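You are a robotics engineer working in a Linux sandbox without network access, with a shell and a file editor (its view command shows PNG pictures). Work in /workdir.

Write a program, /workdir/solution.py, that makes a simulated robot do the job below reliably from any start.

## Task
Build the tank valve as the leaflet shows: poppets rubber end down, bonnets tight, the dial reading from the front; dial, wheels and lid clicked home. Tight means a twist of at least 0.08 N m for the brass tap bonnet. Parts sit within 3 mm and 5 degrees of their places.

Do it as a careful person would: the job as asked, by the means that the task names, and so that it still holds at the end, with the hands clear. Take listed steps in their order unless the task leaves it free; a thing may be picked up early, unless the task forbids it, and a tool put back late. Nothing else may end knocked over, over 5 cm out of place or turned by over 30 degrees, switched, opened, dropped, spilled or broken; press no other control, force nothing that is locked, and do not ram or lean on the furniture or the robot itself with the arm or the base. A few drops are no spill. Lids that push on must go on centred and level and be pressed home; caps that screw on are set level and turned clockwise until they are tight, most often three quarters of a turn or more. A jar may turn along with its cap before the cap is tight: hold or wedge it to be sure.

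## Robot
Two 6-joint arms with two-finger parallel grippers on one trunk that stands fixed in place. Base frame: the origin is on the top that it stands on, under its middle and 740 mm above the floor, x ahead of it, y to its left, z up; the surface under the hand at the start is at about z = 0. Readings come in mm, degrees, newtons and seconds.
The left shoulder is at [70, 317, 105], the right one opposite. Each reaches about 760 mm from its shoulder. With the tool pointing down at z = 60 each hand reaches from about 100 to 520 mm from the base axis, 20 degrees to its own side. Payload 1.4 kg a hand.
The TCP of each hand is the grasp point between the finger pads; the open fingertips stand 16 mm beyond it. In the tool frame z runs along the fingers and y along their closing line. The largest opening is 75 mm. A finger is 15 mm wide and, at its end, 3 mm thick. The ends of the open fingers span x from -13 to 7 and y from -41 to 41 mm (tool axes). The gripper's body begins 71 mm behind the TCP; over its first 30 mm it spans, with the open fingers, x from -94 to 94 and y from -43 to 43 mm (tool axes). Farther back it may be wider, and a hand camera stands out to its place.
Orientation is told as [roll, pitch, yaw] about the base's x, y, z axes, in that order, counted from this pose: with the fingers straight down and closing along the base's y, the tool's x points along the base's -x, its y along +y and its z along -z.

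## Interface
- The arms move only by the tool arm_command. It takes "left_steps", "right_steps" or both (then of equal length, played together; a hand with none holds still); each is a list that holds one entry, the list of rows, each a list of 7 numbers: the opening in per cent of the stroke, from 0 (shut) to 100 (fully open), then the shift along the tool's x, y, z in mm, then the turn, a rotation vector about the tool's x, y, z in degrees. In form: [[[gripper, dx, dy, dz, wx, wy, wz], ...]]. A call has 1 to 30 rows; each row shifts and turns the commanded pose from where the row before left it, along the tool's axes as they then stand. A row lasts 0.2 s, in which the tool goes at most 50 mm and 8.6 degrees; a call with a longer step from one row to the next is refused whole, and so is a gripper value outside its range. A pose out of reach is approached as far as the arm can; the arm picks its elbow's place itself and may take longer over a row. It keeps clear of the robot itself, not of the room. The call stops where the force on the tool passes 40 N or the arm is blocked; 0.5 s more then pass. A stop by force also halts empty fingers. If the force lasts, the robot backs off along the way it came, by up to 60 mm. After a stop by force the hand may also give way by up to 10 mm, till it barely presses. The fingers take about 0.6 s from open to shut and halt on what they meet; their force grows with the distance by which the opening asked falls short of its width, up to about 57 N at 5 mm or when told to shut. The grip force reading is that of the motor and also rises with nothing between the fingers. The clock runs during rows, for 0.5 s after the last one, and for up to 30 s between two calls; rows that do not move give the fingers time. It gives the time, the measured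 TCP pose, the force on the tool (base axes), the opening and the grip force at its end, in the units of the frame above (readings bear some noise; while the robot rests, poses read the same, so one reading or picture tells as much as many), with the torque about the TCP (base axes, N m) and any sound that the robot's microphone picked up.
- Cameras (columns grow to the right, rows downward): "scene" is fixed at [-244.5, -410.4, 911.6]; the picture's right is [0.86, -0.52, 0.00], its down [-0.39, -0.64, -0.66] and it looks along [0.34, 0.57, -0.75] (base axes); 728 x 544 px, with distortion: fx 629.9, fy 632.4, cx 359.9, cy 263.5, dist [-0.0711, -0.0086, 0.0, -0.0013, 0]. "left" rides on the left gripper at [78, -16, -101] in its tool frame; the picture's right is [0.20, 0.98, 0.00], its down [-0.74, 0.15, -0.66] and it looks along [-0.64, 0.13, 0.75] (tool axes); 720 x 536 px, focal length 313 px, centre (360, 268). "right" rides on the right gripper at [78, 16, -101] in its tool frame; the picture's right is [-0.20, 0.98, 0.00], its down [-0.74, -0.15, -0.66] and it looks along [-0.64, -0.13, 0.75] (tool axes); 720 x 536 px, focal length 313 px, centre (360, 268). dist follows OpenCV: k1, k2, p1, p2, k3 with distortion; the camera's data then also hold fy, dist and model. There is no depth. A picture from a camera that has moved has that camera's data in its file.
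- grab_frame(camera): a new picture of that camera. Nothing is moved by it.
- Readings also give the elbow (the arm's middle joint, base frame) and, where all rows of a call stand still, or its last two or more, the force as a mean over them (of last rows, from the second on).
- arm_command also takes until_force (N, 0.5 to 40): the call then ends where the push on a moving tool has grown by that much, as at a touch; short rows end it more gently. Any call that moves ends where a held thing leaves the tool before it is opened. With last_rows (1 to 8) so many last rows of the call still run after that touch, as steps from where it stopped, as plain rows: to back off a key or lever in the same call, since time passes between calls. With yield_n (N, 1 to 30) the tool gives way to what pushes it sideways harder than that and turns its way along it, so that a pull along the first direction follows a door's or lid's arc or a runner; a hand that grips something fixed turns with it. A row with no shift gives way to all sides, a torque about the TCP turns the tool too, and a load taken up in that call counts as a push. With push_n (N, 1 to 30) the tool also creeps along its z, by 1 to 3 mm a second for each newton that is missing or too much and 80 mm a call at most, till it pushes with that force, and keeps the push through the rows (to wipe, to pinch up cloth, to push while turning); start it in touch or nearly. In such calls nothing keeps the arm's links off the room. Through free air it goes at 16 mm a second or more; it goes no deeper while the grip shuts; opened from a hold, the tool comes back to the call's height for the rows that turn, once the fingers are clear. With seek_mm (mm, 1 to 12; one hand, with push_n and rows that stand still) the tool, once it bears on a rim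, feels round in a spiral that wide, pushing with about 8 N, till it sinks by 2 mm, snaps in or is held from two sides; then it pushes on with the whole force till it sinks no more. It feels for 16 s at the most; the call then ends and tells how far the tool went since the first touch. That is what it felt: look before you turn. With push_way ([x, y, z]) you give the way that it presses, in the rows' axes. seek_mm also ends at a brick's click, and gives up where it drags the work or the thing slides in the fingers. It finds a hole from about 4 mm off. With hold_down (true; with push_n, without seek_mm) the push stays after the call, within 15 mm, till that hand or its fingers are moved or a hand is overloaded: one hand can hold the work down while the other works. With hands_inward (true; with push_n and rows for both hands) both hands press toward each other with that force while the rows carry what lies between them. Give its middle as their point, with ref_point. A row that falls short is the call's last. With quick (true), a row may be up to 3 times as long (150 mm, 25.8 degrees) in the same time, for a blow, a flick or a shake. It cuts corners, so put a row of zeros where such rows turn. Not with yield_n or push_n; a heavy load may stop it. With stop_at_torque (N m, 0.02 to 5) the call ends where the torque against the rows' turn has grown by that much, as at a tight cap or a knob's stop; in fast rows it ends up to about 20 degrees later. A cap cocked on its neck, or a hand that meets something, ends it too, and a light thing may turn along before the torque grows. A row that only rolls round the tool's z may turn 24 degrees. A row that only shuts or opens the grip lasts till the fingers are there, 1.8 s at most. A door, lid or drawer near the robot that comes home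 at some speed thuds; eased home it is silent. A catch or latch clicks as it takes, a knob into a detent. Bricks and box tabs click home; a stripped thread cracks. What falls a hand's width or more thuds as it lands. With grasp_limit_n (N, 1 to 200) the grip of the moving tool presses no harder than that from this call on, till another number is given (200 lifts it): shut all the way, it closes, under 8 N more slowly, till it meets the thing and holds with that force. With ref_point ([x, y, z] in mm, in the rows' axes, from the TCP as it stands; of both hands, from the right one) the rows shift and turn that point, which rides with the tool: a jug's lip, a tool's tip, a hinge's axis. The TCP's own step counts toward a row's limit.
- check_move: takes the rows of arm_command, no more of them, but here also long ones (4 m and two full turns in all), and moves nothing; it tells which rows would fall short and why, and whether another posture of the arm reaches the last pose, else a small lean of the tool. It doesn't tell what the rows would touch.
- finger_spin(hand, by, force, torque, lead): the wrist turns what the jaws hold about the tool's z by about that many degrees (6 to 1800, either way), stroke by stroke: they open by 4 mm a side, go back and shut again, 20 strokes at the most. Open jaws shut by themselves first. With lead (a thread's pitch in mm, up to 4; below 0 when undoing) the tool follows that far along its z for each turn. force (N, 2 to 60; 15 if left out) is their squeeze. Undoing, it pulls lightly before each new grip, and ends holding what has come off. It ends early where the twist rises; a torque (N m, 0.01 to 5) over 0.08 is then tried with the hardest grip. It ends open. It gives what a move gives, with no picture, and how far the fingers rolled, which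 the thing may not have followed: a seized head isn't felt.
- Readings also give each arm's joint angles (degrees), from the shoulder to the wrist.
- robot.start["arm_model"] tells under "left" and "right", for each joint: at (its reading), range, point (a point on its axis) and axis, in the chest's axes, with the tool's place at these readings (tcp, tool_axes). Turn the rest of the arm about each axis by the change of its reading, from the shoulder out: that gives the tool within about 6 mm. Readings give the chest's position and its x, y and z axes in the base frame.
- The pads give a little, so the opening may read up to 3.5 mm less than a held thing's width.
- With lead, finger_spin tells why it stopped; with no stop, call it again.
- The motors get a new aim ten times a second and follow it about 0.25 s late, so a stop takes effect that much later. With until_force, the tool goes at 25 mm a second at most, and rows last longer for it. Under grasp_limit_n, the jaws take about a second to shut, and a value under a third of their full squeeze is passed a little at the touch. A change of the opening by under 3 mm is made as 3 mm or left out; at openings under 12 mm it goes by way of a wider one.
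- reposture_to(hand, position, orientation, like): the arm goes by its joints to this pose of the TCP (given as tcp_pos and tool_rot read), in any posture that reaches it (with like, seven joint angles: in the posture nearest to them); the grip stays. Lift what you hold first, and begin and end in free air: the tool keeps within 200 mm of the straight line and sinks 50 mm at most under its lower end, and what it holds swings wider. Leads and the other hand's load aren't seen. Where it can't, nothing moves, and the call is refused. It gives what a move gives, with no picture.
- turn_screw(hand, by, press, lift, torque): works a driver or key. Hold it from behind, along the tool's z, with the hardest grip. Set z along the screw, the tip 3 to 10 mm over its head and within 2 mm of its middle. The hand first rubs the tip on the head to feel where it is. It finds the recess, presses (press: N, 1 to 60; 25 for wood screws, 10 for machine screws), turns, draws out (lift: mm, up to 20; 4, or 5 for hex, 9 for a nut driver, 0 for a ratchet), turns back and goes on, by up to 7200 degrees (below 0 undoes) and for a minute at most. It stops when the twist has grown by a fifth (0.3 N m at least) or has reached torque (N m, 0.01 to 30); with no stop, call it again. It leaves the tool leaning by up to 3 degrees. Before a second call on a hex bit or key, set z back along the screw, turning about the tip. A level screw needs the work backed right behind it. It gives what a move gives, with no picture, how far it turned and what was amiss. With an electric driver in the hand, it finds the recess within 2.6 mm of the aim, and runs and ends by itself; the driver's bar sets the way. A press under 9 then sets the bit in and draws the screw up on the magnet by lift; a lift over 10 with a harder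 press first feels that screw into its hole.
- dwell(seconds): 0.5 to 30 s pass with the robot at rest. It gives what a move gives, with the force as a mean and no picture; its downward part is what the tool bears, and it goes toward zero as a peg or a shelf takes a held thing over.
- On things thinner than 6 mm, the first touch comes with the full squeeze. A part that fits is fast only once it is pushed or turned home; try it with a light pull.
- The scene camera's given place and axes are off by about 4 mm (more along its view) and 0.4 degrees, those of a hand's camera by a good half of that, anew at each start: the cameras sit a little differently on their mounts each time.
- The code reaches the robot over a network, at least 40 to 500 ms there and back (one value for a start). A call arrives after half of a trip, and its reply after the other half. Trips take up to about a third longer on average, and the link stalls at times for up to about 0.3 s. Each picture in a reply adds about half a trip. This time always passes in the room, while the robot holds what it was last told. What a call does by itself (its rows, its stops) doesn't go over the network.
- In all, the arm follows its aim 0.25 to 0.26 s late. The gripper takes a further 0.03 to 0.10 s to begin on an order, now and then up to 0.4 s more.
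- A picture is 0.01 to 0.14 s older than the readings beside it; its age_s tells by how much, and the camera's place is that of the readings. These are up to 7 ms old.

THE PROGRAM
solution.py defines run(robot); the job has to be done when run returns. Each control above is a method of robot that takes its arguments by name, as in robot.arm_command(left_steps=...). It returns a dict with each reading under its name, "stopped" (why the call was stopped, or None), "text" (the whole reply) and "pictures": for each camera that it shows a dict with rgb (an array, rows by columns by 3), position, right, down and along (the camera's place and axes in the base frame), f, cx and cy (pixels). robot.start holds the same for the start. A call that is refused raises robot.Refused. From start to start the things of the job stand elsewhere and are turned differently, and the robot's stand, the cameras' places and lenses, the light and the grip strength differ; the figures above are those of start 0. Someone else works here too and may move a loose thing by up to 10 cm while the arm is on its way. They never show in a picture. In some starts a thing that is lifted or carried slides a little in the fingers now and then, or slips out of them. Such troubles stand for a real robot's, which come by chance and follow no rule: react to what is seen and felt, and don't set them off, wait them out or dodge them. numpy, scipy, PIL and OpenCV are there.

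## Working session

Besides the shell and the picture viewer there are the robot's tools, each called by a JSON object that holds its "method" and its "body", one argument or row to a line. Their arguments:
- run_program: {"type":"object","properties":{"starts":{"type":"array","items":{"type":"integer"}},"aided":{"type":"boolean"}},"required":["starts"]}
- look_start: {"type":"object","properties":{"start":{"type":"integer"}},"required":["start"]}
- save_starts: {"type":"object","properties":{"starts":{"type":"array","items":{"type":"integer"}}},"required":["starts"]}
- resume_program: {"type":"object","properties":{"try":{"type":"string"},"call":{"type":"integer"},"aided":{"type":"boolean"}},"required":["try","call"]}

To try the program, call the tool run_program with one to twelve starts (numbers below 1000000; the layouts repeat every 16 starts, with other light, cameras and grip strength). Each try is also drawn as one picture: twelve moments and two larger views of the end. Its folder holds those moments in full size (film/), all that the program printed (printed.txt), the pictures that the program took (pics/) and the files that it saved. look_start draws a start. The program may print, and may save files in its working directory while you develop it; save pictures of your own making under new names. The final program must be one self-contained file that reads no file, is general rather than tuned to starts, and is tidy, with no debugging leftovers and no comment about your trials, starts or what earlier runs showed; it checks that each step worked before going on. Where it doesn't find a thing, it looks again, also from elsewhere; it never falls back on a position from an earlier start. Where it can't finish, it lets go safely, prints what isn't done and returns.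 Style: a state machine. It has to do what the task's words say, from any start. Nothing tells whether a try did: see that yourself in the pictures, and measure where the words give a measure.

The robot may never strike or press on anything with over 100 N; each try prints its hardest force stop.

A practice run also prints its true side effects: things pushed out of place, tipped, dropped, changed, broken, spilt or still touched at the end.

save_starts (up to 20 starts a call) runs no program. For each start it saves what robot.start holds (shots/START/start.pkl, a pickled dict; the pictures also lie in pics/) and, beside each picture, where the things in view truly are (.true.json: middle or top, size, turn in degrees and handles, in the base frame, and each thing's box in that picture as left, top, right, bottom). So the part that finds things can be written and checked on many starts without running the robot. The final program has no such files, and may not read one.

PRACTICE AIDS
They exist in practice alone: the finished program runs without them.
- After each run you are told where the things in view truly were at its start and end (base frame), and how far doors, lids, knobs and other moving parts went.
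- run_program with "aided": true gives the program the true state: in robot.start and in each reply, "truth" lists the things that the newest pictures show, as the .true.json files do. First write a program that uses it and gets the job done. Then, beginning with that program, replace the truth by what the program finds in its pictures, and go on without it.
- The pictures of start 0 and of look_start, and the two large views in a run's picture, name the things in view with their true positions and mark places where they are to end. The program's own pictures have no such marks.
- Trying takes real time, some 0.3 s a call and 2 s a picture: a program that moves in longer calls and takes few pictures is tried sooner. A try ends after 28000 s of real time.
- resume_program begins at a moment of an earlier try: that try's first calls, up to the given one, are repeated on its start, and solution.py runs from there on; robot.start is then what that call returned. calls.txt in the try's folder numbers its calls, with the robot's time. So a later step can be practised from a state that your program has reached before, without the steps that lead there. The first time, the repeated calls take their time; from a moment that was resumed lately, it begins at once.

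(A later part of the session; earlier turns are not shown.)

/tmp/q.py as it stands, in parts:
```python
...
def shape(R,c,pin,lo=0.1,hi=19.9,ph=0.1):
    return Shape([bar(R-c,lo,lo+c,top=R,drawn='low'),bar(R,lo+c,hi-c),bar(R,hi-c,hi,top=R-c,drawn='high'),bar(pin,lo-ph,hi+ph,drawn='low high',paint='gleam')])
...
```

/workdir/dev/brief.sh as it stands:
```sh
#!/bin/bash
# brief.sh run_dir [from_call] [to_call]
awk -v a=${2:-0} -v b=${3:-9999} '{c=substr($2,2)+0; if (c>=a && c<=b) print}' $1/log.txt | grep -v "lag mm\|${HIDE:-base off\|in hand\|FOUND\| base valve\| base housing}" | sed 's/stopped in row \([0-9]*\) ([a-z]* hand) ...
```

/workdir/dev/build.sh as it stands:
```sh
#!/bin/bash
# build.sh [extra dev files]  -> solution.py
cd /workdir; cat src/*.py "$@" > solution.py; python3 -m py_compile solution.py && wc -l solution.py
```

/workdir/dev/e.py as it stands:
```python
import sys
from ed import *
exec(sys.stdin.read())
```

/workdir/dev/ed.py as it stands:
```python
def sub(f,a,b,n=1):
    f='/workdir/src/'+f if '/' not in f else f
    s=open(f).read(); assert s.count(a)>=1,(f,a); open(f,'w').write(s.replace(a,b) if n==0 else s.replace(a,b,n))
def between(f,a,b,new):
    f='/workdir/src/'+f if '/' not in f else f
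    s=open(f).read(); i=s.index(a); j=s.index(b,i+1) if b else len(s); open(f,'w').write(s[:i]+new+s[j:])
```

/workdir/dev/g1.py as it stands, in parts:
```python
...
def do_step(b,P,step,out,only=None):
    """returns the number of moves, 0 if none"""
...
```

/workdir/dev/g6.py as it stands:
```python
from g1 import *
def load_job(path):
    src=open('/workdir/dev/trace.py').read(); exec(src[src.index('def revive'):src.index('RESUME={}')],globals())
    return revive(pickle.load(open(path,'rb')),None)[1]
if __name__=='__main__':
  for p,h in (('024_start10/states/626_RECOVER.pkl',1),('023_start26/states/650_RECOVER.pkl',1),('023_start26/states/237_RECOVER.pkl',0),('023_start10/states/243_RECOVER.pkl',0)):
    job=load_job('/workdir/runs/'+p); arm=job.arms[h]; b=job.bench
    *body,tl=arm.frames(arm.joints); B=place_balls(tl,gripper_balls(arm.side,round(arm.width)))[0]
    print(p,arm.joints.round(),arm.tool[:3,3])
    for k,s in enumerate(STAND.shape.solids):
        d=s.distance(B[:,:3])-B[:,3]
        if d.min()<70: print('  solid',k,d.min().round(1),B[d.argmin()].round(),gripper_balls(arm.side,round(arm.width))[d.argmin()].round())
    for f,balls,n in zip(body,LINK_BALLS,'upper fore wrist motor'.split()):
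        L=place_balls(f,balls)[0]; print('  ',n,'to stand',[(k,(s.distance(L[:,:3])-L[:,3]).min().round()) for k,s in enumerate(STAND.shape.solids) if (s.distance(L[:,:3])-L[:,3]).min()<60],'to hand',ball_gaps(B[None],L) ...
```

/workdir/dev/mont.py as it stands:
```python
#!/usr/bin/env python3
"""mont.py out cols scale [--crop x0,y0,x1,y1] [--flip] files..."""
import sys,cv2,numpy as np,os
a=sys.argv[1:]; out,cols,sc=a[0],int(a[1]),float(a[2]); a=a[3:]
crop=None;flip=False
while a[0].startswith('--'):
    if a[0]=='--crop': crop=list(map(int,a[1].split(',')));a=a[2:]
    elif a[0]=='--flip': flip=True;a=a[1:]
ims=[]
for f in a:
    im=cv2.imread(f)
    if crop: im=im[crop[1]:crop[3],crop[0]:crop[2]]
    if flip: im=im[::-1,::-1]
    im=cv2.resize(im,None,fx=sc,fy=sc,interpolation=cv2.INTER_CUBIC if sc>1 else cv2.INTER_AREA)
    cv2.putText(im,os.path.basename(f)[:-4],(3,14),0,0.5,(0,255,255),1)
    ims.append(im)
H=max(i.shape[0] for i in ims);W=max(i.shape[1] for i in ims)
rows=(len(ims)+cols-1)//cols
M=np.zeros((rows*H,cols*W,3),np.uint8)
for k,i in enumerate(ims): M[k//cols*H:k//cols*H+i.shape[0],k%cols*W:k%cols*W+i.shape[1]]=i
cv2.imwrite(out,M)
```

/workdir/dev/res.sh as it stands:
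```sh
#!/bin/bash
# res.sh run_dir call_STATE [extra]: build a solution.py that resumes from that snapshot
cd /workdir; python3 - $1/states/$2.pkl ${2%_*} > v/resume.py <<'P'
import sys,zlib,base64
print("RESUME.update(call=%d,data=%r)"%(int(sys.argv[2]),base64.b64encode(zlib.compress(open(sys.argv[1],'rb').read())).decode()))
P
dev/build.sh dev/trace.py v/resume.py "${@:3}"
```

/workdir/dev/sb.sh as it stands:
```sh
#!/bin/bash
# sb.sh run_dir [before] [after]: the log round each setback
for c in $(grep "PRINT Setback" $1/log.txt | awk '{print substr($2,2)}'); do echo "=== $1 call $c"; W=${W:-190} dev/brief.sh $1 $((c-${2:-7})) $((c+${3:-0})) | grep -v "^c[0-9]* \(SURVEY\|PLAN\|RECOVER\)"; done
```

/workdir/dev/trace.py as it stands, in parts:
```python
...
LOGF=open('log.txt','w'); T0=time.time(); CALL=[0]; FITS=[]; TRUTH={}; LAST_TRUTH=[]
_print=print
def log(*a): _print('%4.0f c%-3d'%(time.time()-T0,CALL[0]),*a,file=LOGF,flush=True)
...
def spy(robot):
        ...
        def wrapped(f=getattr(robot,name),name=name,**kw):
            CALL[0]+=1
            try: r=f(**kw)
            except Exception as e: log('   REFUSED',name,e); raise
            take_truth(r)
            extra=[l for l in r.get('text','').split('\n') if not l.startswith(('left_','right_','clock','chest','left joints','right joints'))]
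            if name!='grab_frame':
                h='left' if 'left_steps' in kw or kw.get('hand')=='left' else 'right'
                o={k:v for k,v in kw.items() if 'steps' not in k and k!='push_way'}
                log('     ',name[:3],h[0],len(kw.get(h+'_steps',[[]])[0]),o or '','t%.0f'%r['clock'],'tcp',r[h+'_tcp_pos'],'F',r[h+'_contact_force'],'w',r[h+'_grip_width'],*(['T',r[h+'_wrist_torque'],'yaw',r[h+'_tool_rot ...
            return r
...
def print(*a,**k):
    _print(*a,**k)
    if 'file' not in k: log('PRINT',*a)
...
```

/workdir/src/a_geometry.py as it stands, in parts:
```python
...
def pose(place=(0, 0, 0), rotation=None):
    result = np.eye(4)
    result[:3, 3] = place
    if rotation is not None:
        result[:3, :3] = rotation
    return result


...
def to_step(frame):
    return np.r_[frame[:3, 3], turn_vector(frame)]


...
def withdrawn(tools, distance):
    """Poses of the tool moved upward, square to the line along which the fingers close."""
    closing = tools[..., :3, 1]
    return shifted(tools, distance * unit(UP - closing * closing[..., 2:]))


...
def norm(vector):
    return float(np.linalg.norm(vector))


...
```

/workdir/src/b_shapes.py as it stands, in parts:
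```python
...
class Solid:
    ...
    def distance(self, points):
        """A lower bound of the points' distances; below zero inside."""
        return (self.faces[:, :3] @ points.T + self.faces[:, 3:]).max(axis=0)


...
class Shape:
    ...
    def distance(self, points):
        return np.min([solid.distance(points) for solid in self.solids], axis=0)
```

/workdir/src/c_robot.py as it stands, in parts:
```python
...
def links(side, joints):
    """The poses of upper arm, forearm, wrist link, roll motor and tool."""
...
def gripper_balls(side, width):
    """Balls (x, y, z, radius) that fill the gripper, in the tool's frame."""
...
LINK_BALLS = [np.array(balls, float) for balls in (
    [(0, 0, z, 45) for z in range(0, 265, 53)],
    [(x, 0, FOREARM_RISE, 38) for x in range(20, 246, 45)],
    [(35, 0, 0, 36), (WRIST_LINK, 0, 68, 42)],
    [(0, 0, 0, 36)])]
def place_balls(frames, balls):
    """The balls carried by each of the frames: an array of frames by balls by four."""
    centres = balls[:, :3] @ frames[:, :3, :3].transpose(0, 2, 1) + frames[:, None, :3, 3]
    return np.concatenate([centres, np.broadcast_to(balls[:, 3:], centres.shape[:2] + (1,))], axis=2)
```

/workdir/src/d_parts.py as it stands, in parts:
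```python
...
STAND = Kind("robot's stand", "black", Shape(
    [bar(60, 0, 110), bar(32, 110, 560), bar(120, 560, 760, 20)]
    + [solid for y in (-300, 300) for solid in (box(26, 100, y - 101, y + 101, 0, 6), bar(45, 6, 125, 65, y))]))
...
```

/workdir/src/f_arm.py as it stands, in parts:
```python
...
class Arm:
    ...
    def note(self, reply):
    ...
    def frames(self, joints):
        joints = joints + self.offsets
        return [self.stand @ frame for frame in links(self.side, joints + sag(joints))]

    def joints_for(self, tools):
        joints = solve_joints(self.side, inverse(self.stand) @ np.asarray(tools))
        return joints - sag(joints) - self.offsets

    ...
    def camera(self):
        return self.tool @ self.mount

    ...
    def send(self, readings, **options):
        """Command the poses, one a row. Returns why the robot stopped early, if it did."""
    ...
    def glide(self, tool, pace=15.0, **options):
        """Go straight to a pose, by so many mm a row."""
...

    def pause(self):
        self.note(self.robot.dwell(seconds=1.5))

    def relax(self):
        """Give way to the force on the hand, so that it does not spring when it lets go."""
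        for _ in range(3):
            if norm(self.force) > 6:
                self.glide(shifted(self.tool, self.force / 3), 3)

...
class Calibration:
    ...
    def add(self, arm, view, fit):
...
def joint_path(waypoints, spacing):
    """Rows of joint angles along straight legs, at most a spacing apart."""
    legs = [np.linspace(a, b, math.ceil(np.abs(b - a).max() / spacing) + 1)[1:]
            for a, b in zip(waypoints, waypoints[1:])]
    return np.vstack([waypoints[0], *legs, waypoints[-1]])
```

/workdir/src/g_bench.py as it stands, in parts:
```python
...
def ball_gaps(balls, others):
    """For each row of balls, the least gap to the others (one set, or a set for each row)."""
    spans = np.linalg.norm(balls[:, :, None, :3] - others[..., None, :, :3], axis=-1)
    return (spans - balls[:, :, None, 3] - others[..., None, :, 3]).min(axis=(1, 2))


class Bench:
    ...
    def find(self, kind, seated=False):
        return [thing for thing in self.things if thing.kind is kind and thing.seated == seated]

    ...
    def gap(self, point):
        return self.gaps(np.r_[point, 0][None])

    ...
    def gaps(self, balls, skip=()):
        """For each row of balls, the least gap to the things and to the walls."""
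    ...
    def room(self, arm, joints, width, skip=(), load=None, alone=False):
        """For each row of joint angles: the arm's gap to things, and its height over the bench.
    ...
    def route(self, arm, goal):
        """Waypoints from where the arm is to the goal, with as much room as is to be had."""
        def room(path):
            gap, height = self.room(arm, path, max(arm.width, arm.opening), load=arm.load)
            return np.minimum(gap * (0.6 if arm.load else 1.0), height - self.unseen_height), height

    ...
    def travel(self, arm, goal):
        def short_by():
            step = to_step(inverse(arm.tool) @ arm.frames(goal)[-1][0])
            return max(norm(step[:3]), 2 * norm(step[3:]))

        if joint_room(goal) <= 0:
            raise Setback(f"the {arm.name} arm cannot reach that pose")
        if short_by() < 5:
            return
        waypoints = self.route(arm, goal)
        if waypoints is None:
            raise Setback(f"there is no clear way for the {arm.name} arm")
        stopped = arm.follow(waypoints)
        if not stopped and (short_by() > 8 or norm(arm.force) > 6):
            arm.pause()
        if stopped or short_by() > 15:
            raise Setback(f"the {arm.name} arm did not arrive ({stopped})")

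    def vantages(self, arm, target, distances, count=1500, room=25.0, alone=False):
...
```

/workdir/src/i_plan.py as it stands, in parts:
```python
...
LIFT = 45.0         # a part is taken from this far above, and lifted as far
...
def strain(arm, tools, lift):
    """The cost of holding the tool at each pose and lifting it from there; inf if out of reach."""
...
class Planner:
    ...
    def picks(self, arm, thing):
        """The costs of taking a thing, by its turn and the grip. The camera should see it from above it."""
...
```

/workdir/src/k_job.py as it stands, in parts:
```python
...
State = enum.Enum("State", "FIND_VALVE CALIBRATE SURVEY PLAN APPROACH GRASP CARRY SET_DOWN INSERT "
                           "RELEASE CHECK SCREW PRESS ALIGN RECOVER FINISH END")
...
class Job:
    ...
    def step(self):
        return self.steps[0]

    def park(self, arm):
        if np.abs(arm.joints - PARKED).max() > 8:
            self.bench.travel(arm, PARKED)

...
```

```bash
cd /workdir/dev && cat > g10.py <<'P'
from g6 import *
job=load_job('/workdir/runs/'+sys.argv[1]); b=job.bench; P=job.planner; out=[]
t=b.find(job.step.kind)[0]
for a in b.arms: print(a.offsets.round(1),to_step(a.stand).round(1), P.picks(a,t).min())
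arm=b.arms[0]
grips,poses=t.kind.grips,t.pose@t.turns
tools=(poses[:,None]@np.array([g.tool for g in grips])).reshape(-1,4,4); s=strain(arm,tools,LIFT); seen=set()
for i in np.flatnonzero(np.isfinite(s)):
    g=grips[i%len(grips)]; j=arm.joints_for(tools[i:i+1]); key=tuple(tools[i].round(1).ravel())
    if key in seen: continue
    seen.add(key); gap,h=b.room(arm,j,g.width+9,alone=True)
    if min(gap,h)>-12:
        *body,tl=arm.frames(j); B=place_balls(tl,gripper_balls(arm.side,round(g.width+9)))[0]
        print('   w',g.width,g.bite,'z',tools[i,:3,2].round(2),'q',j[0].round(),gap.round(1),h.round(1),'stand',(STAND.shape.distance(B[:,:3])-B[:,3]).min().round(1),'upper',ball_gaps(B[None],place_balls(body[0],LINK_BALLS[0])).round(1),[(o.kind.name,b.gaps(B[None],[x for x in b.things if x is not o])[0].round()) for o in b.things[1:] if b.gaps(B[None],[x for x in b.things if x is not o])[0]<8])
do_step(b,P,job.step,out,t); print('\n'.join(out))
P
OMP_NUM_THREADS=1 python3 g10.py 027_start157/states/166_PLAN.pkl | cut -c1-190
```

```text
[ 0.2  0.5  0.3  3.4 -0.3  0.1] [16.8  1.5 -4.5 -0.1 -0.9  0. ] 46.67103375906336
[-0.2  0.5  0.1 -4.2  0.4 -1.6] [-15.3   3.4  -0.8  -0.1  -1.    0. ] inf
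   w 22 4.0 z [-0.64  0.18 -0.75] q [-12.  16. 130.  69. 109.  28.] [4.6] [-4.] stand 46.3 upper [26.9] [('bonnet', np.float64(5.0))]
   w 22 4.0 z [-0.27 -0.6  -0.75] q [-44.  18. 128.  70.  77. -32.] [-7.7] [-4.] stand 46.2 upper [17.] [('bonnet', np.float64(5.0)), ('dial', np.float64(-8.0))]
   w 25 4 z [-0.45 -0.21 -0.87] q [-28.  10. 132.  65.  92.  -3.] [-3.3] [3.9] stand 33.9 upper [-3.3] [('bonnet', np.float64(4.0)), ('dial', np.float64(7.0))]
   w 25 1 z [-0.45 -0.21 -0.87] q [-28.  10. 131.  66.  92.  -3.] [-1.1] [6.5] stand 35.4 upper [-1.1] [('bonnet', np.float64(4.0))]
   w 25 4 z [-0.55 -0.26 -0.79] q [-28.  18. 128.  69.  93.  -2.] [-1.7] [3.3] stand 44.2 upper [5.3] [('bonnet', np.float64(4.0)), ('dial', np.float64(-2.0))]
   w 25 1 z [-0.55 -0.26 -0.79] q [-28.  18. 127.  69.  93.  -2.] [0.7] [5.7] stand 45.9 upper [5.4] [('bonnet', np.float64(4.0)), ('dial', np.float64(1.0))]
   w 25 1 z [-0.64 -0.3  -0.71] q [-28.  26. 124.  73.  93.  -2.] [-10.8] [-4.6] stand 46.3 upper [9.3] [('bonnet', np.float64(4.0)), ('dial', np.float64(-11.0))]
   w 32 3 z [ 0.11 -0.23 -0.97] q [-34. -38. 151.  66.  76. -99.] [-9.6] [6.6] stand 19.7 upper [-9.6] [('bonnet', np.float64(5.0))]
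   w 32 3 z [ 0.  0. -1.] q [ -8. -37. 152.  63.  91. -73.] [-7.9] [7.8] stand 19.8 upper [-7.9] [('bonnet', np.float64(5.0))]
   w 32 3 z [-0.11  0.23 -0.97] q [ 12. -26. 151.  61. 102. -52.] [-5.3] [6.1] stand 21.4 upper [-5.3] [('bonnet', np.float64(5.0))]
   w 32 3 z [-0.21  0.45 -0.87] q [ 23.  -8. 149.  60. 110. -38.] [3.3] [4.7] stand 25.9 upper [3.3] [('bonnet', np.float64(5.0))]
   w 32 3 z [-0.3   0.64 -0.71] q [ 30.  10. 145.  61. 114. -27.] [4.8] [-6.] stand 30.8 upper [9.2] [('bonnet', np.float64(5.0))]
   w 32 3 z [-0.21  0.45 -0.87] q [ -4. -32. 150.  70. 119. 114.] [-7.7] [5.5] stand 19.6 upper [-7.7] [('bonnet', np.float64(5.0))]
   w 32 3 z [-0.11  0.23 -0.97] q [-30. -40. 151.  64. 106.  85.] [-8.6] [6.6] stand 19.8 upper [-8.6] [('bonnet', np.float64(5.0))]
   w 32 3 z [-0.  0. -1.] q [-54. -35. 151.  61.  91.  61.] [-5.9] [7.8] stand 21.4 upper [-5.9] [('bonnet', np.float64(5.0))]
   w 32 3 z [ 0.11 -0.23 -0.97] q [-70. -21. 148.  60.  81.  44.] [3.3] [6.1] stand 20.5 upper [3.3] [('bonnet', np.float64(5.0))]
   w 32 3 z [ 0.21 -0.45 -0.87] q [-79.  -4. 144.  61.  74.  32.] [4.8] [4.7] stand 13.8 upper [16.2] [('bonnet', np.float64(5.0))]
   w 32 3 z [ 0.3  -0.64 -0.71] q [-84.  14. 139.  63.  70.  23.] [-0.7] [-6.] stand -0.7 upper [31.2] [('bonnet', np.float64(5.0))]
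   w 22 4.0 z [-0.27 -0.6  -0.75] q [-44.  18. 128.  70.  77. -32.] [-7.7] [-4.] stand 46.2 upper [17.] [('bonnet', np.float64(5.0)), ('dial', np.float64(-8.0))]
   w 22 4.0 z [-0.64  0.18 -0.75] q [-12.  16. 130.  69. 109.  28.] [4.6] [-4.] stand 46.3 upper [26.9] [('bonnet', np.float64(5.0))]
  right bonnet     bonnet left  cost 105.3 from [147. 349.] tilt 30/30 w 32 bite 3 RELAY [180. 196.  11.] 90>90 0.4s
  right bonnet     bonnet right cost  34.0 from [180. 196.] tilt 45/45 w 25 bite 4  0.8s
```

```bash
cd /workdir/dev && time OMP_NUM_THREADS=1 timeout 570 python3 g2.py 100 poppet bonnet rotor dial "red wheel" "green wheel" | cut -c1-150
```

```text
poppet [ 0 44 32 24]
bonnet [ 0 81 19]
rotor [ 0 85 15]
dial [ 0 23 30 47]
red wheel [ 0 56 41  3]
green wheel [ 0 52 46  2]
real	7m5.550s
user	13m8.805s
sys	0m8.477s
```

```bash
cd /workdir && W=200 dev/sb.sh runs/027_start156 5 2 | cut -c1-230; W=150 dev/sb.sh runs/027_start155 8 0; W=150 dev/sb.sh runs/027_start161 3 0
```

```text
=== runs/027_start156 call 196
c191 arm l 29 t489 tcp [323.4, 255.7, 68.1] F [1.0, -0.6, 0.2] w 47.2
c192 confirm bonnet True at [328.9 268.7 10.9] tilt 90 yaw 39 doubt 1.6 scores [0.66, 0.65, 0.45, 0.38]
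c192 GRASP
c193 arm l 2 t491 tcp [321.7, 255.3, 48.3] F [-0.1, -0.1, -0.1] w 47.2
c194 arm l 6 u12 t494 tcp [323.5, 253.8, 22.0] F [1.4, -0.7, 0.5] w 47.2
c195 arm l 3 {'grasp_limit_n': 57.0} t495 tcp [323.5, 253.9, 21.9] F [0.8, 0.1, 0.6] w 24.1
c196 arm l 5 t497 tcp [323.6, 253.2, 63.8] F [0.7, -0.5, -0.3] w 0.0 stopped in row 5 (left hand): the held thing left the tool; the commanded pose is now the measured one
c196 PRINT Setback: the bonnet has slipped out of the fingers
c197 arm l 8 t500 tcp [309.3, 180.5, 173.5] F [-1.7, 0.7, -1.0] w 15.1
c198 view 198 leads [] missing []
c198 MOVE right bonnet left cost 34.3 from [325.9 274. 10.9] tilt 45/45 w 25 bite 4 final
c198 APPROACH
=== runs/027_start156 call 453
c448 check hose stub q0.91 331 at [ 315.3 -177.4 96.9] tilt 0.3 yaw -90.6
c448 off [ 0.5 -0.5 1. 0.1 -0.4 -0.3] likeness fast False
c448 MOVE lid left cost 8.0 from [566.4 54.2 13.4] tilt 23/22 w 37 bite 5 final
c448 APPROACH
c449 arm r 10 t1064 tcp [285.5, -300.2, 431.4] F [-0.2, 0.3, -0.7] w 41.0
c450 arm l 16 t1068 tcp [569.9, 44.8, 101.3] F [0.7, 0.8, 14.1] w 58.7
c451 dwe r 0 {'seconds': 1.5} t1070 tcp [285.4, -300.3, 431.5] F [0.0, -0.1, -0.6] w 41.0
c452 confirm lid True at [590.2 41.1 12.6] tilt 0 yaw -2 doubt 1.2 scores [0.41, 0.41, 0.32, 0.08]
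c452 MOVE lid left cost 14.9 from [590.2 41.1 13.4] tilt 30/30 w 37 bite 5 final
c452 APPROACH
c453 arm l 8 t1073 tcp [547.7, 54.2, 72.4] F [3.7, -1.7, -0.2] w 58.7 stopped in row 3 (left hand): the force on the tool passed its limit at 40 N (the readings are from after the stop); the commanded
c453 PRINT Setback: the left arm did not arrive (stopped in row 3 (left hand): the force on the tool passed its limit at 40 N (the readings are from after the stop); the commanded pose is now the meas
c453 MOVE lid left cost 19.7 from [590.2 41.1 13.4] tilt 45/45 w 37 bite 2 final
c453 APPROACH
c454 arm l 25 t1079 tcp [587.4, 50.4, 95.7] F [-2.9, -0.2, -0.1] w 58.7 
c455 dwe r 0 {'seconds': 1.5} t1082 tcp [285.4, -300.4, 431.6] F [0.1, 1.0, 0.3] w 41.0 
=== runs/027_start155 call 373
c365 confirm housing True at [ 297.2 -296.9 36.8] tilt 0 yaw -67 doubt 1.3 scores [0.63, 0.63, 0.47, 0.39]
c365 GRASP
c366 arm r 2 t794 tcp [269.0, -236.6, 93.8] F [-0.4, -1.0, 1.3] w 25.2
c367 arm r 6 u12 t795 tcp [271.3, -236.9, 66.7] F [-0.4, 1.2, 0.7] w 25.2
c368 arm r 1 t796 tcp [269.5, -237.0, 66.9] F [1.0, 0.4, -0.6] w 25.2
c369 arm r 3 {'grasp_limit_n': 57.0} t798 tcp [269.8, -236.6, 67.0] F [0.2, -0.3, 0.1] w 2.4
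c370 arm r 5 t799 tcp [267.8, -235.6, 111.0] F [-0.5, -0.7, -1.6] w 2.4
c371 load housing q0.73 1081 at [ 294.1 -295.9 81.3] tilt 0.3 yaw -67.5
c371 CARRY
c372 arm r 23 t806 tcp [252.6, -1.4, 190.1] F [1.2, 1.5, -0.3] w 2.4
c372 INSERT
c373 load housing q0.74 1100 at [317.2 -1.8 152.5] tilt 0.5 yaw -0.5
c373 over seat [ 1.6 -1.9 113.9 -0.8 0. -0.4]
c373 PRINT Setback: the housing has slid in the fingers
=== runs/027_start161 call 344
c341 arm r 5 u12 t742 tcp [374.3, 188.5, 25.0] F [0.7, 1.9, 0.5] w 54.8
c342 arm r 3 {'grasp_limit_n': 57.0} t743 tcp [374.4, 189.9, 25.1] F [-0.3, -0.6, 0.3] w 33.0
c343 arm r 5 t745 tcp [374.7, 188.4, 71.3] F [1.6, 2.3, -0.4] w 33.0
c344 load green wheel q0.91 221 at [382.7 188.6 60.2] tilt 0.4 yaw -89.9
c344 PRINT Setback: the green wheel has slid in the fingers
c344 CARRY
```

```bash
cd /workdir && W=260 HIDE=xxx dev/brief.sh runs/027_start156 449 466 | cut -c1-250; ls runs/027_start156/pics | tail -22 | tr '\n' ' '; NOBASE=1 R=140 SZ=420 python3 dev/show.py runs/027_start156 452 456 2>&1 | tail -3
```

```text
c449 arm r 10 t1064 tcp [285.5, -300.2, 431.4] F [-0.2, 0.3, -0.7] w 41.0
c450 arm l 16 t1068 tcp [569.9, 44.8, 101.3] F [0.7, 0.8, 14.1] w 58.7
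c451 dwe r 0 {'seconds': 1.5} t1070 tcp [285.4, -300.3, 431.5] F [0.0, -0.1, -0.6] w 41.0
c452 confirm lid True at [590.2 41.1 12.6] tilt 0 yaw -2 doubt 1.2 scores [0.41, 0.41, 0.32, 0.08]
c452 SURVEY
c452 PLAN
c452 MOVE lid left cost 14.9 from [590.2 41.1 13.4] tilt 30/30 w 37 bite 5 final
c452 APPROACH
c453 arm l 8 t1073 tcp [547.7, 54.2, 72.4] F [3.7, -1.7, -0.2] w 58.7 stopped in row 3 (left hand): the force on the tool passed its limit at 40 N (the readings are from after the stop); the commanded pose is now the measured one
c453 PRINT Setback: the left arm did not arrive (stopped in row 3 (left hand): the force on the tool passed its limit at 40 N (the readings are from after the stop); the commanded pose is now the measured one)
c453 RECOVER
c453 SURVEY
c453 PLAN
c453 MOVE lid left cost 19.7 from [590.2 41.1 13.4] tilt 45/45 w 37 bite 2 final
c453 APPROACH
c454 arm l 25 t1079 tcp [587.4, 50.4, 95.7] F [-2.9, -0.2, -0.1] w 58.7 
c455 dwe r 0 {'seconds': 1.5} t1082 tcp [285.4, -300.4, 431.6] F [0.1, 1.0, 0.3] w 41.0 
c456 confirm lid True at [578.8 50.6 16.5] tilt 0 yaw -92 doubt 1.0 scores [0.75, 0.75, 0.75, 0.11]
c456 SURVEY
c456 PLAN
c456 MOVE lid left cost 15.0 from [578.8 50.6 13.4] tilt 30/30 w 37 bite 5 final
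c456 APPROACH
c457 arm l 28 t1090 tcp [573.2, 45.4, 85.5] F [-3.4, 1.1, -0.9] w 58.7 
c458 confirm lid True at [573.6 49.1 15.2] tilt 0 yaw 178 doubt 1.2 scores [0.79, 0.78, 0.76, 0.52]
c458 GRASP
c459 arm l 2 t1092 tcp [566.9, 46.3, 69.2] F [2.0, -1.5, 0.6] w 58.7 
c460 arm l 6 u12 t1094 tcp [565.9, 45.2, 42.4] F [2.9, -1.4, 0.4] w 58.7 
c461 arm l 1 t1095 tcp [568.9, 45.6, 45.8] F [2.3, -1.6, 0.6] w 58.7 
c462 arm l 1 t1096 tcp [567.3, 45.0, 42.3] F [-3.1, 0.4, -0.9] w 58.7 
c463 arm l 3 {'grasp_limit_n': 57.0} t1098 tcp [567.0, 44.9, 41.8] F [-1.7, -0.1, 0.2] w 36.7 
c464 arm l 5 t1100 tcp [565.6, 45.5, 86.4] F [-2.8, 0.8, -0.7] w 36.7 
c465 load lid q0.64 801 at [569.8 51.5 57.9] tilt 1.5 yaw 178.5
c465 in hand [ 3.2 -0.5 -1.2 0.1 -1.5 -0.3] slide [ 3.4 -0.5 -0.3 0.3 -1.5 -0.3]
c465 CARRY
c466 arm l 20 t1106 tcp [303.9, -114.2, 175.7] F [1.1, -0.1, -1.4] w 36.4 
c466 INSERT
495_right.json 495_right.png 499_right.json 499_right.png 503_left.json 503_left.png 507_left.json 507_left.png 510_left.json 510_left.png 517_left.json 517_left.png 519_left.json 519_left.png 522_left.json 522_left.png 525_left.json 525_left.png 528_left.json 528_left.png 533_left.json 533_left.png 
```

View /workdir/runs/027_start156/film.png

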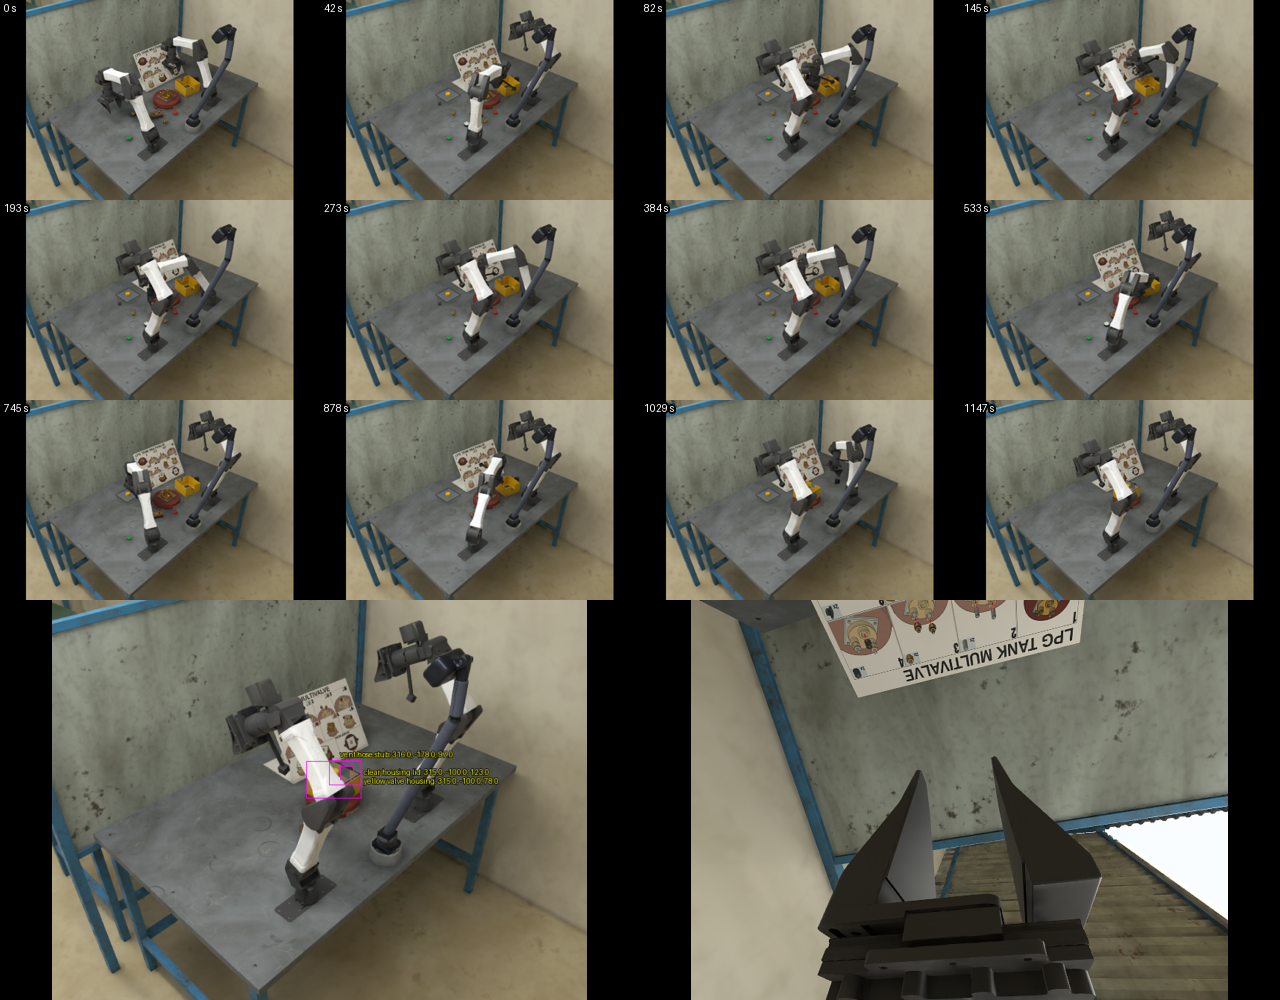

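```bash
cd /workdir/dev && cat > g11.py <<'P'
from g6 import *
for s in ('452_PLAN','456_PLAN'):
  job=load_job('/workdir/runs/027_start156/states/%s.pkl'%s); b=job.bench; arm=b.arms[0]
  for t in b.things[:3]: print(t.kind.name,to_step(t.pose).round(1))
  print(arm.joints.round(1),to_step(arm.tool).round(),arm.camera[:3,3].round(),b.room(arm,arm.joints,59))
  *body,tl=arm.frames(arm.joints); print([f[0,:3,3].round() for f in body])
P
OMP_NUM_THREADS=1 python3 g11.py; cd ..; python3 dev/mont.py v/a.png 2 0.6 runs/027_start156/pics/{507,510}_left.png; grep -n " c45[0-7] .*lag" runs/027_start156/log.txt
```

```text
robot's stand [0. 0. 0. 0. 0. 0.]
valve [ 316.1 -100.2    0.     0.     0.    -0.1]
leaflet [ 580.3 -312.     0.     0.     0.    -5.1]
[26.  59.3 28.8 66.5 86.8 -2.7] [557.  61.  63.  42. 155.  -7.] [457. 101. 129.] (array([22.67]), array([45.68]))
[array([100., 289., 101.]), array([303., 187., 236.]), array([520.,  79., 304.]), array([543.,  69., 234.])]
robot's stand [0. 0. 0. 0. 0. 0.]
valve [ 316.1 -100.2    0.     0.     0.    -0.1]
leaflet [ 580.3 -312.     0.     0.     0.    -5.1]
[ 10.4  65.6  31.3  67.2  43.4 103.8] [ 595.   50.   83.   99. -103.   43.] [608.  66. 208.] (array([52.24]), array([54.73]))
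[array([102., 294., 101.]), array([337., 249., 211.]), array([583., 202., 241.]), array([597., 200., 168.])]
1120: 774 c450            lag mm [10.2 -1.9 15.8]
1135: 778 c454            lag mm [ 4.  -0.3  8.3]
1143: 782 c457            lag mm [ 0.6 -1.8 -1.2]
```

View /workdir/v/a.png

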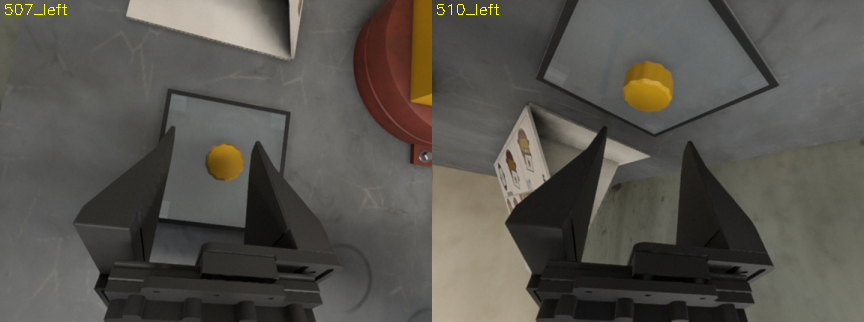

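```bash
cd /workdir && python3 - <<'P'
import glob,re,numpy as np
for d in sorted(glob.glob('runs/02[1357]_*')):
    L=open(d+'/log.txt').read().split('\n'); out=[]
    for i,l in enumerate(L):
        m=re.search(r'lag mm \[([^\]]*)\]',l)
        if m and 'reach' not in L[i-1] and '{' not in L[i-1]:
            v=np.array(m.group(1).split(),float); a=re.search(r'arm (.) (\d+) .*tcp \[([^\]]*)\] F \[([^\]]*)\]',L[i-1])
            if a and np.linalg.norm(v)>7 and int(a.group(2))>5:
                t=np.array(a.group(3).split(','),float); r=np.hypot(t[0]-60,t[1]-(300 if a.group(1)=='l' else -300))
                out.append('%s %s n%s r%.0f z%.0f lag%.0f F%.0f'%(l.split()[1],a.group(1),a.group(2),r,t[2],np.linalg.norm(v),np.linalg.norm(np.array(a.group(4).split(','),float))))
    if out: print(d[5:],' | '.join(out)[:330])
P
grep -c "dwe " runs/02[57]_*/log.txt | sed 's/.*start//; s/.log.txt//' | tr '\n' ' '
```

```text
023_start10 c609 l n16 r630 z145 lag8 F2
023_start26 c584 l n30 r382 z114 lag9 F2
027_start154 c584 r n9 r684 z83 lag7 F1 | c632 r n6 r521 z160 lag9 F3
027_start156 c309 l n17 r481 z144 lag9 F3 | c323 l n17 r224 z439 lag8 F2 | c450 l n16 r570 z101 lag19 F14 | c454 l n25 r583 z96 lag9 F3
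027_start161 c352 r n6 r548 z60 lag8 F3
027_start164 c409 r n6 r354 z161 lag10 F2
138:0 143:0 144:0 145:0 146:0 147:0 148:0 149:0 150:0 151:0 152:0 153:0 154:0 155:0 156:4 157:0 158:0 159:0 160:0 161:0 162:0 163:0 164:0 165:0 
```

```bash
cd /workdir && cat > dev/osc.py <<'P'


# ---- dev only: watch the arm sway after a long move ----
def _follow(self, waypoints, head, tail, scale=1.0):
    path = joint_path([self.joints, *waypoints], 1.0)
    tools = links(self.side, path)[-1]
    turns = np.einsum("nij,nij->n", tools[1:, :3, :3], tools[:-1, :3, :3])
    effort = np.maximum(np.linalg.norm(np.diff(tools[:, :3, 3], axis=0), axis=1) / 40, np.degrees(np.arccos(np.clip((turns - 1) / 2, -1, 1))) / 7.5)
    effort = np.r_[0, np.cumsum(effort + 1e-6)] * scale
    paces = np.r_[head, np.ones(max(0, math.ceil(effort[-1] - sum(head)-sum(tail)))), tail]
    marks = np.cumsum(paces) / paces.sum() * effort[-1]
    rows = np.stack([np.interp(marks, effort, column) for column in path.T], axis=1)
    return self.send(list(links(self.side, rows)[-1]))
def _approach(self):
    arm,move=self.move.arm,self.move; move.thing.pose=move.start
    self.park(self.arms[1]); arm.opening=58
    goal=arm.joints_for(withdrawn(move.thing.pose @ move.grip.tool, LIFT))[0]
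    r=self.robot.grab_frame(camera='left'); _print([k for k in r if k.startswith('left')])
    for head,tail,scale in (([.4,.7],[.55,.25],1),([.25,.5,.75],[.8,.6,.4,.25,.12],1),([.25,.5,.75],[.8,.6,.4,.25,.12],1.6)):
        _follow(arm,self.bench.route(arm,goal),head,tail,scale); Z=[arm.reading[2,3]]
        for k in range(12):
            arm.note(self.robot.dwell(seconds=0.5)); Z.append(arm.reading[2,3])
        _print(head,tail,scale,np.round(Z,1).tolist())
        self.park(arm); arm.note(self.robot.dwell(seconds=2))
    return State.END
Job.approach=_approach
P
dev/res.sh runs/027_start156 448_PLAN dev/osc.py
```

```text
2764 solution.py
```

{"method": "resume_program", "body": {
  "try": "027_start156",
  "call": 448
}}

```text
start 156: the program ran to its end; ended at 1235 s after 93 calls; force stops 2, the hardest at 40 N; side effects: none; picture: runs/028_start156/film.png
truly, at the start (base frame, mm): tap poppet middle [258.0, 93.0, 24.0], turned -116.0 degrees; tap poppet middle [241.0, 57.0, 24.0], turned -116.0 degrees; gauge magnet rotor middle [529.0, 166.0, 10.0], turned 70.0 degrees; yellow valve housing middle [295.0, -315.0, 38.0], turned 166.0 degrees; vent hose stub middle [317.0, -473.0, 19.0], turned -67.0 degrees; vent hose stub middle [148.0, -333.0, 19.0], turned -160.0 degrees; brass tap bonnet middle [159.0, 81.0, 11.0], turned -100.0 degrees; red hand wheel middle [174.0, -34.0, 8.0], turned -28.0 degrees; brass tap bonnet middle [374.0, 174.0, 11.0], turned -1.0 degrees; green hand wheel middle [220.0, 345.0, 8.0], turned -178.0 degrees; clear housing lid middle [566.0, 54.0, 14.0], turned 89.0 degrees; tank valve leaflet middle [578.0, -294.0, 133.0], turned -94.0 degrees; small drilled block middle [250.0, 75.0, 11.0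], turned -116.0 degrees
truly, at the end (base frame, mm): yellow valve housing middle [315.0, -100.0, 78.0], turned -90.0 degrees; vent hose stub middle [316.0, -178.0, 97.0], turned -90.0 degrees; green hand wheel middle [329.0, -127.0, 101.0], turned -31.0 degrees; clear housing lid middle [566.0, 54.0, 14.0], turned 89.0 degrees
[]
[0.4, 0.7] [0.55, 0.25] 1 [109.9, 87.1, 66.2, 66.4, 66.6, 66.7, 66.7, 66.8, 66.9, 67.0, 67.0, 67.1, 67.2]
Setback: the left arm did not arrive (stopped in row 2 (left hand): the force on the tool passed its limit at 40 N (the readings are from after the stop); the commanded pose is now the measured one)
[]
[0.4, 0.7] [0.55, 0.25] 1 [96.5, 98.0, 98.0, 98.0, 98.0, 98.0, 98.0, 97.9, 97.9, 97.9, 97.8, 97.8, 97.7]
[0.25, 0.5, 0.75] [0.8, 0.6, 0.4, 0.25, 0.12] 1 [92.6, 93.6, 92.6, 92.6, 92.7, 92.7, 92.7, 92.7, 92.7, 92.6, 92.6, 92.6, 92.6]
Setback: the left arm did not arrive (stopped in row 4 (left hand): the force on the tool passed its limit at 40 N (the readings are from after the stop); the commanded pose is now the measured one)
[]
[0.4, 0.7] [0.55, 0.25] 1 [94.9, 94.1, 94.0, 94.0, 93.9, 93.9, 93.8, 93.8, 93.7, 93.7, 93.7, 93.6, 93.6]
[0.25, 0.5, 0.75] [0.8, 0.6, 0.4, 0.25, 0.12] 1 [85.7, 85.5, 85.4, 85.4, 85.4, 85.3, 85.3, 85.3, 85.3, 85.2, 85.2, 85.2, 85.2]
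[0.25, 0.5, 0.75] [0.8, 0.6, 0.4, 0.25, 0.12] 1.6 [87.3, 87.2, 87.1, 87.0, 87.0, 86.7, 86.7, 86.8, 86.8, 86.8, 86.8, 86.8, 86.8]
Not done: lid
```

```bash
cd /workdir && python3 dev/e.py <<'E'
between('f_arm.py','''        effort = np.maximum(np.linalg.norm(np.diff(tools''','''        marks = np.cumsum(paces)''','''        effort = np.max([np.linalg.norm(np.diff(tools[:, :3, 3], axis=0), axis=1) / 40,
                         np.degrees(np.arccos(np.clip((turns - 1) / 2, -1, 1))) / 7.5,
                         np.abs(np.diff(path[:, :3], axis=0)).max(axis=1) / 5], axis=0)
        effort = np.r_[0, np.cumsum(effort + 1e-6)] * (1.6 if self.load else 1.0)
        paces = np.r_[0.25, 0.5, 0.75, np.ones(max(0, math.ceil(effort[-1] - 3.6))), 0.8, 0.6, 0.4, 0.2, 0.1]
''')
sub('f_arm.py','''    def pause(self):
        self.note(self.robot.dwell(seconds=1.5))
''','''    def pause(self):
        """Wait until the arm has stopped swaying."""
        for _ in range(8):
            before = self.reading
            self.note(self.robot.dwell(seconds=0.5))
            if norm((self.reading - before)[:3, 3]) < 0.7:
                break
''')
sub('g_bench.py','''        if not stopped and (short_by() > 8 or norm(arm.force) > 6):
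            arm.pause()
''','''        arm.pause()
        if not stopped and 10 < short_by() < 40:
            stopped = arm.glide(arm.frames(goal)[-1][0], 5, until_force=12)
''')
E
sed -n '/def follow/,/def reaches/p' src/f_arm.py; sed -i "s/h='left' if 'left_steps' in kw or kw.get('hand')=='left' else 'right'/h=LASTH[0]='left' if 'left_steps' in kw else 'right' if 'right_steps' in kw else LASTH[0]/; s/^_print=print/_print=print; LASTH=['left']/" dev/trace.py; W=175 dev/sb.sh runs/027_start163 42 0 | grep -v " load " | sed 's/tcp //' | cut -c1-150 | head -64
```

```text
    def follow(self, waypoints):
        """Go through rows of joint angles, evenly in between, and ease in and out."""
        path = joint_path([self.joints, *waypoints], 1.0)
        tools = links(self.side, path)[-1]
        turns = np.einsum("nij,nij->n", tools[1:, :3, :3], tools[:-1, :3, :3])
        effort = np.max([np.linalg.norm(np.diff(tools[:, :3, 3], axis=0), axis=1) / 40,
                         np.degrees(np.arccos(np.clip((turns - 1) / 2, -1, 1))) / 7.5,
                         np.abs(np.diff(path[:, :3], axis=0)).max(axis=1) / 5], axis=0)
        effort = np.r_[0, np.cumsum(effort + 1e-6)] * (1.6 if self.load else 1.0)
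        paces = np.r_[0.25, 0.5, 0.75, np.ones(max(0, math.ceil(effort[-1] - 3.6))), 0.8, 0.6, 0.4, 0.2, 0.1]
        marks = np.cumsum(paces) / paces.sum() * effort[-1]
        rows = np.stack([np.interp(marks, effort, column) for column in path.T], axis=1)
        return self.send(list(links(self.side, rows)[-1]))

    def reaches(self, tool):
=== runs/027_start163 call 251
c209 arm l 1 t524 [350.8, -131.1, 111.5] F [-2.4, 1.7, 4.3] w 24.2
c210 over seat [ 3.6 -11. 90.5 1.3 3.3 -0.5]
c211 over seat [ 3.5 -11.2 90.5 1.1 3.4 -0.5]
c212 arm l 1 t526 [354.3, -131.3, 112.3] F [-1.4, 1.2, 1.5] w 24.2
c213 over seat [ 3.2 -13.4 89.6 -0.5 2.5 -0.2]
c214 arm l 1 t528 [347.0, -129.9, 113.5] F [2.4, -2.6, 2.3] w 24.2
c215 arm l 1 t529 [341.1, -126.9, 113.0] F [1.8, -2.3, 2.5] w 24.2
c216 arm l 1 t530 [340.1, -126.0, 110.8] F [1.9, -1.4, 0.2] w 24.2
c217 arm l 1 t531 [342.0, -127.6, 114.8] F [1.3, -0.9, 0.2] w 24.2
c218 arm l 1 t532 [342.2, -128.6, 114.8] F [-3.2, 1.7, -1.8] w 24.2
c219 arm l 4 u7 t534 [339.4, -129.8, 112.8] F [-0.6, 1.4, -0.5] w 24.2 STOP4
c220 over seat [-2. 0.2 89.8 -0.1 -0.2 -0.2]
c221 arm l 3 {'push_n': 9, 'seek_mm': 5} t548 [345.8, -140.2, 109.5] F [1.7, -0.6, 8.9] w 24.2 the left tool went since the first touch: [5.3, -10.9, 
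c222 arm l 2 t549 [347.1, -139.9, 109.5] F [-2.5, 1.2, 5.2] w 24.2
c223 over seat [ -7.6 -12.2 87. 0.5 2.9 -1.1]
c224 arm l 10 u7 t553 [344.2, -140.4, 111.8] F [-2.1, 1.8, -1.4] w 24.2 STOP10
c225 over seat [-10.7 -9.3 88.2 -4.7 3.9 -1.5]
c226 arm l 2 t555 [345.2, -138.0, 113.9] F [0.9, -1.9, -1.2] w 24.2
c227 over seat [ -7.8 -10.1 90.7 -3.9 3.7 -1.2]
c228 arm l 2 t557 [340.3, -125.8, 114.4] F [-2.3, 1.4, -1.5] w 24.2
c229 arm l 1 t558 [341.3, -127.7, 116.4] F [-0.5, 1.3, -1.2] w 24.2
c230 arm l 1 t559 [342.0, -126.8, 115.7] F [-1.2, 1.7, -0.7] w 24.2
c231 arm l 1 t560 [340.9, -126.9, 114.5] F [1.4, -1.1, -0.1] w 24.2
c232 arm l 4 u7 t562 [340.1, -128.5, 112.9] F [0.9, 0.6, 3.0] w 24.2
c233 over seat [-1.5 -0.1 90.1 -0.6 0.9 -0.1]
c234 arm l 3 {'push_n': 9, 'seek_mm': 5} t575 [345.8, -136.4, 110.2] F [2.3, -0.2, 8.0] w 24.2 the left tool went since the first touch: [5.5, -8.0, -
c235 arm l 1 t576 [345.7, -136.3, 110.5] F [-0.6, 0.4, 4.8] w 24.2
c236 over seat [-3.9 -9.7 89.9 -1.3 4.6 -1. ]
c237 over seat [-3.9 -9.7 89.9 -1.3 4.3 -1. ]
c238 arm l 2 t578 [346.3, -134.7, 111.6] F [1.3, 0.0, 5.1] w 24.2
c239 over seat [-3.6 -9. 89.6 -1. 3.6 -0.9]
c240 arm l 1 t580 [341.8, -129.8, 111.8] F [-0.7, 0.4, 2.3] w 24.2
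c241 arm l 1 t581 [338.8, -123.7, 110.8] F [-0.5, 0.2, -0.5] w 24.2
c242 arm l 1 t582 [338.6, -124.1, 110.6] F [-2.6, 2.1, -1.1] w 24.2
c243 arm l 1 t583 [338.6, -126.8, 114.1] F [1.7, -1.0, -0.3] w 24.2
c244 arm l 1 t584 [339.4, -128.3, 115.0] F [1.1, -0.4, 0.3] w 24.2
c245 arm l 4 u7 t586 [337.9, -130.1, 112.7] F [-2.2, 0.1, -1.1] w 24.2 STOP4
c246 over seat [-3.1 1.2 89.7 -0.5 0.4 -0.3]
c247 arm l 3 {'push_n': 9, 'seek_mm': 5} t602 [334.6, -120.4, 108.9] F [-1.6, -0.7, 7.9] w 24.2 the left tool went since the first touch: [-5.3, 8.1, 
c248 arm l 1 t604 [335.0, -119.7, 109.4] F [-1.3, -0.4, 5.4] w 24.2
c249 over seat [ 3.2 8. 87.9 -2.9 4.4 -2. ]
c250 over seat [ 3. 8. 87.9 -3.1 4.3 -2. ]
c251 arm l 2 t606 [335.0, -116.4, 110.6] F [-0.2, -1.5, 3.4] w 24.2
c251 PRINT Setback: the right bonnet does not go in
```

```bash
cd /workdir; ls; ls bak | tail -5; wc -l src/*.py; ls runs | tail -5
```

```text
__pycache__
bak
dev
pics
runs
shots
solution.py
src
start0
v
src_018
src_022
src_023
src_024
src_0646
   152 src/a_geometry.py
   155 src/b_shapes.py
   136 src/c_robot.py
   260 src/d_parts.py
   184 src/e_vision.py
   255 src/f_arm.py
   243 src/g_bench.py
   156 src/h_find.py
   295 src/h_spot.py
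   229 src/i_plan.py
    62 src/j_search.py
   468 src/k_job.py
  2595 total
027_start162
027_start163
027_start164
027_start165
028_start156
```

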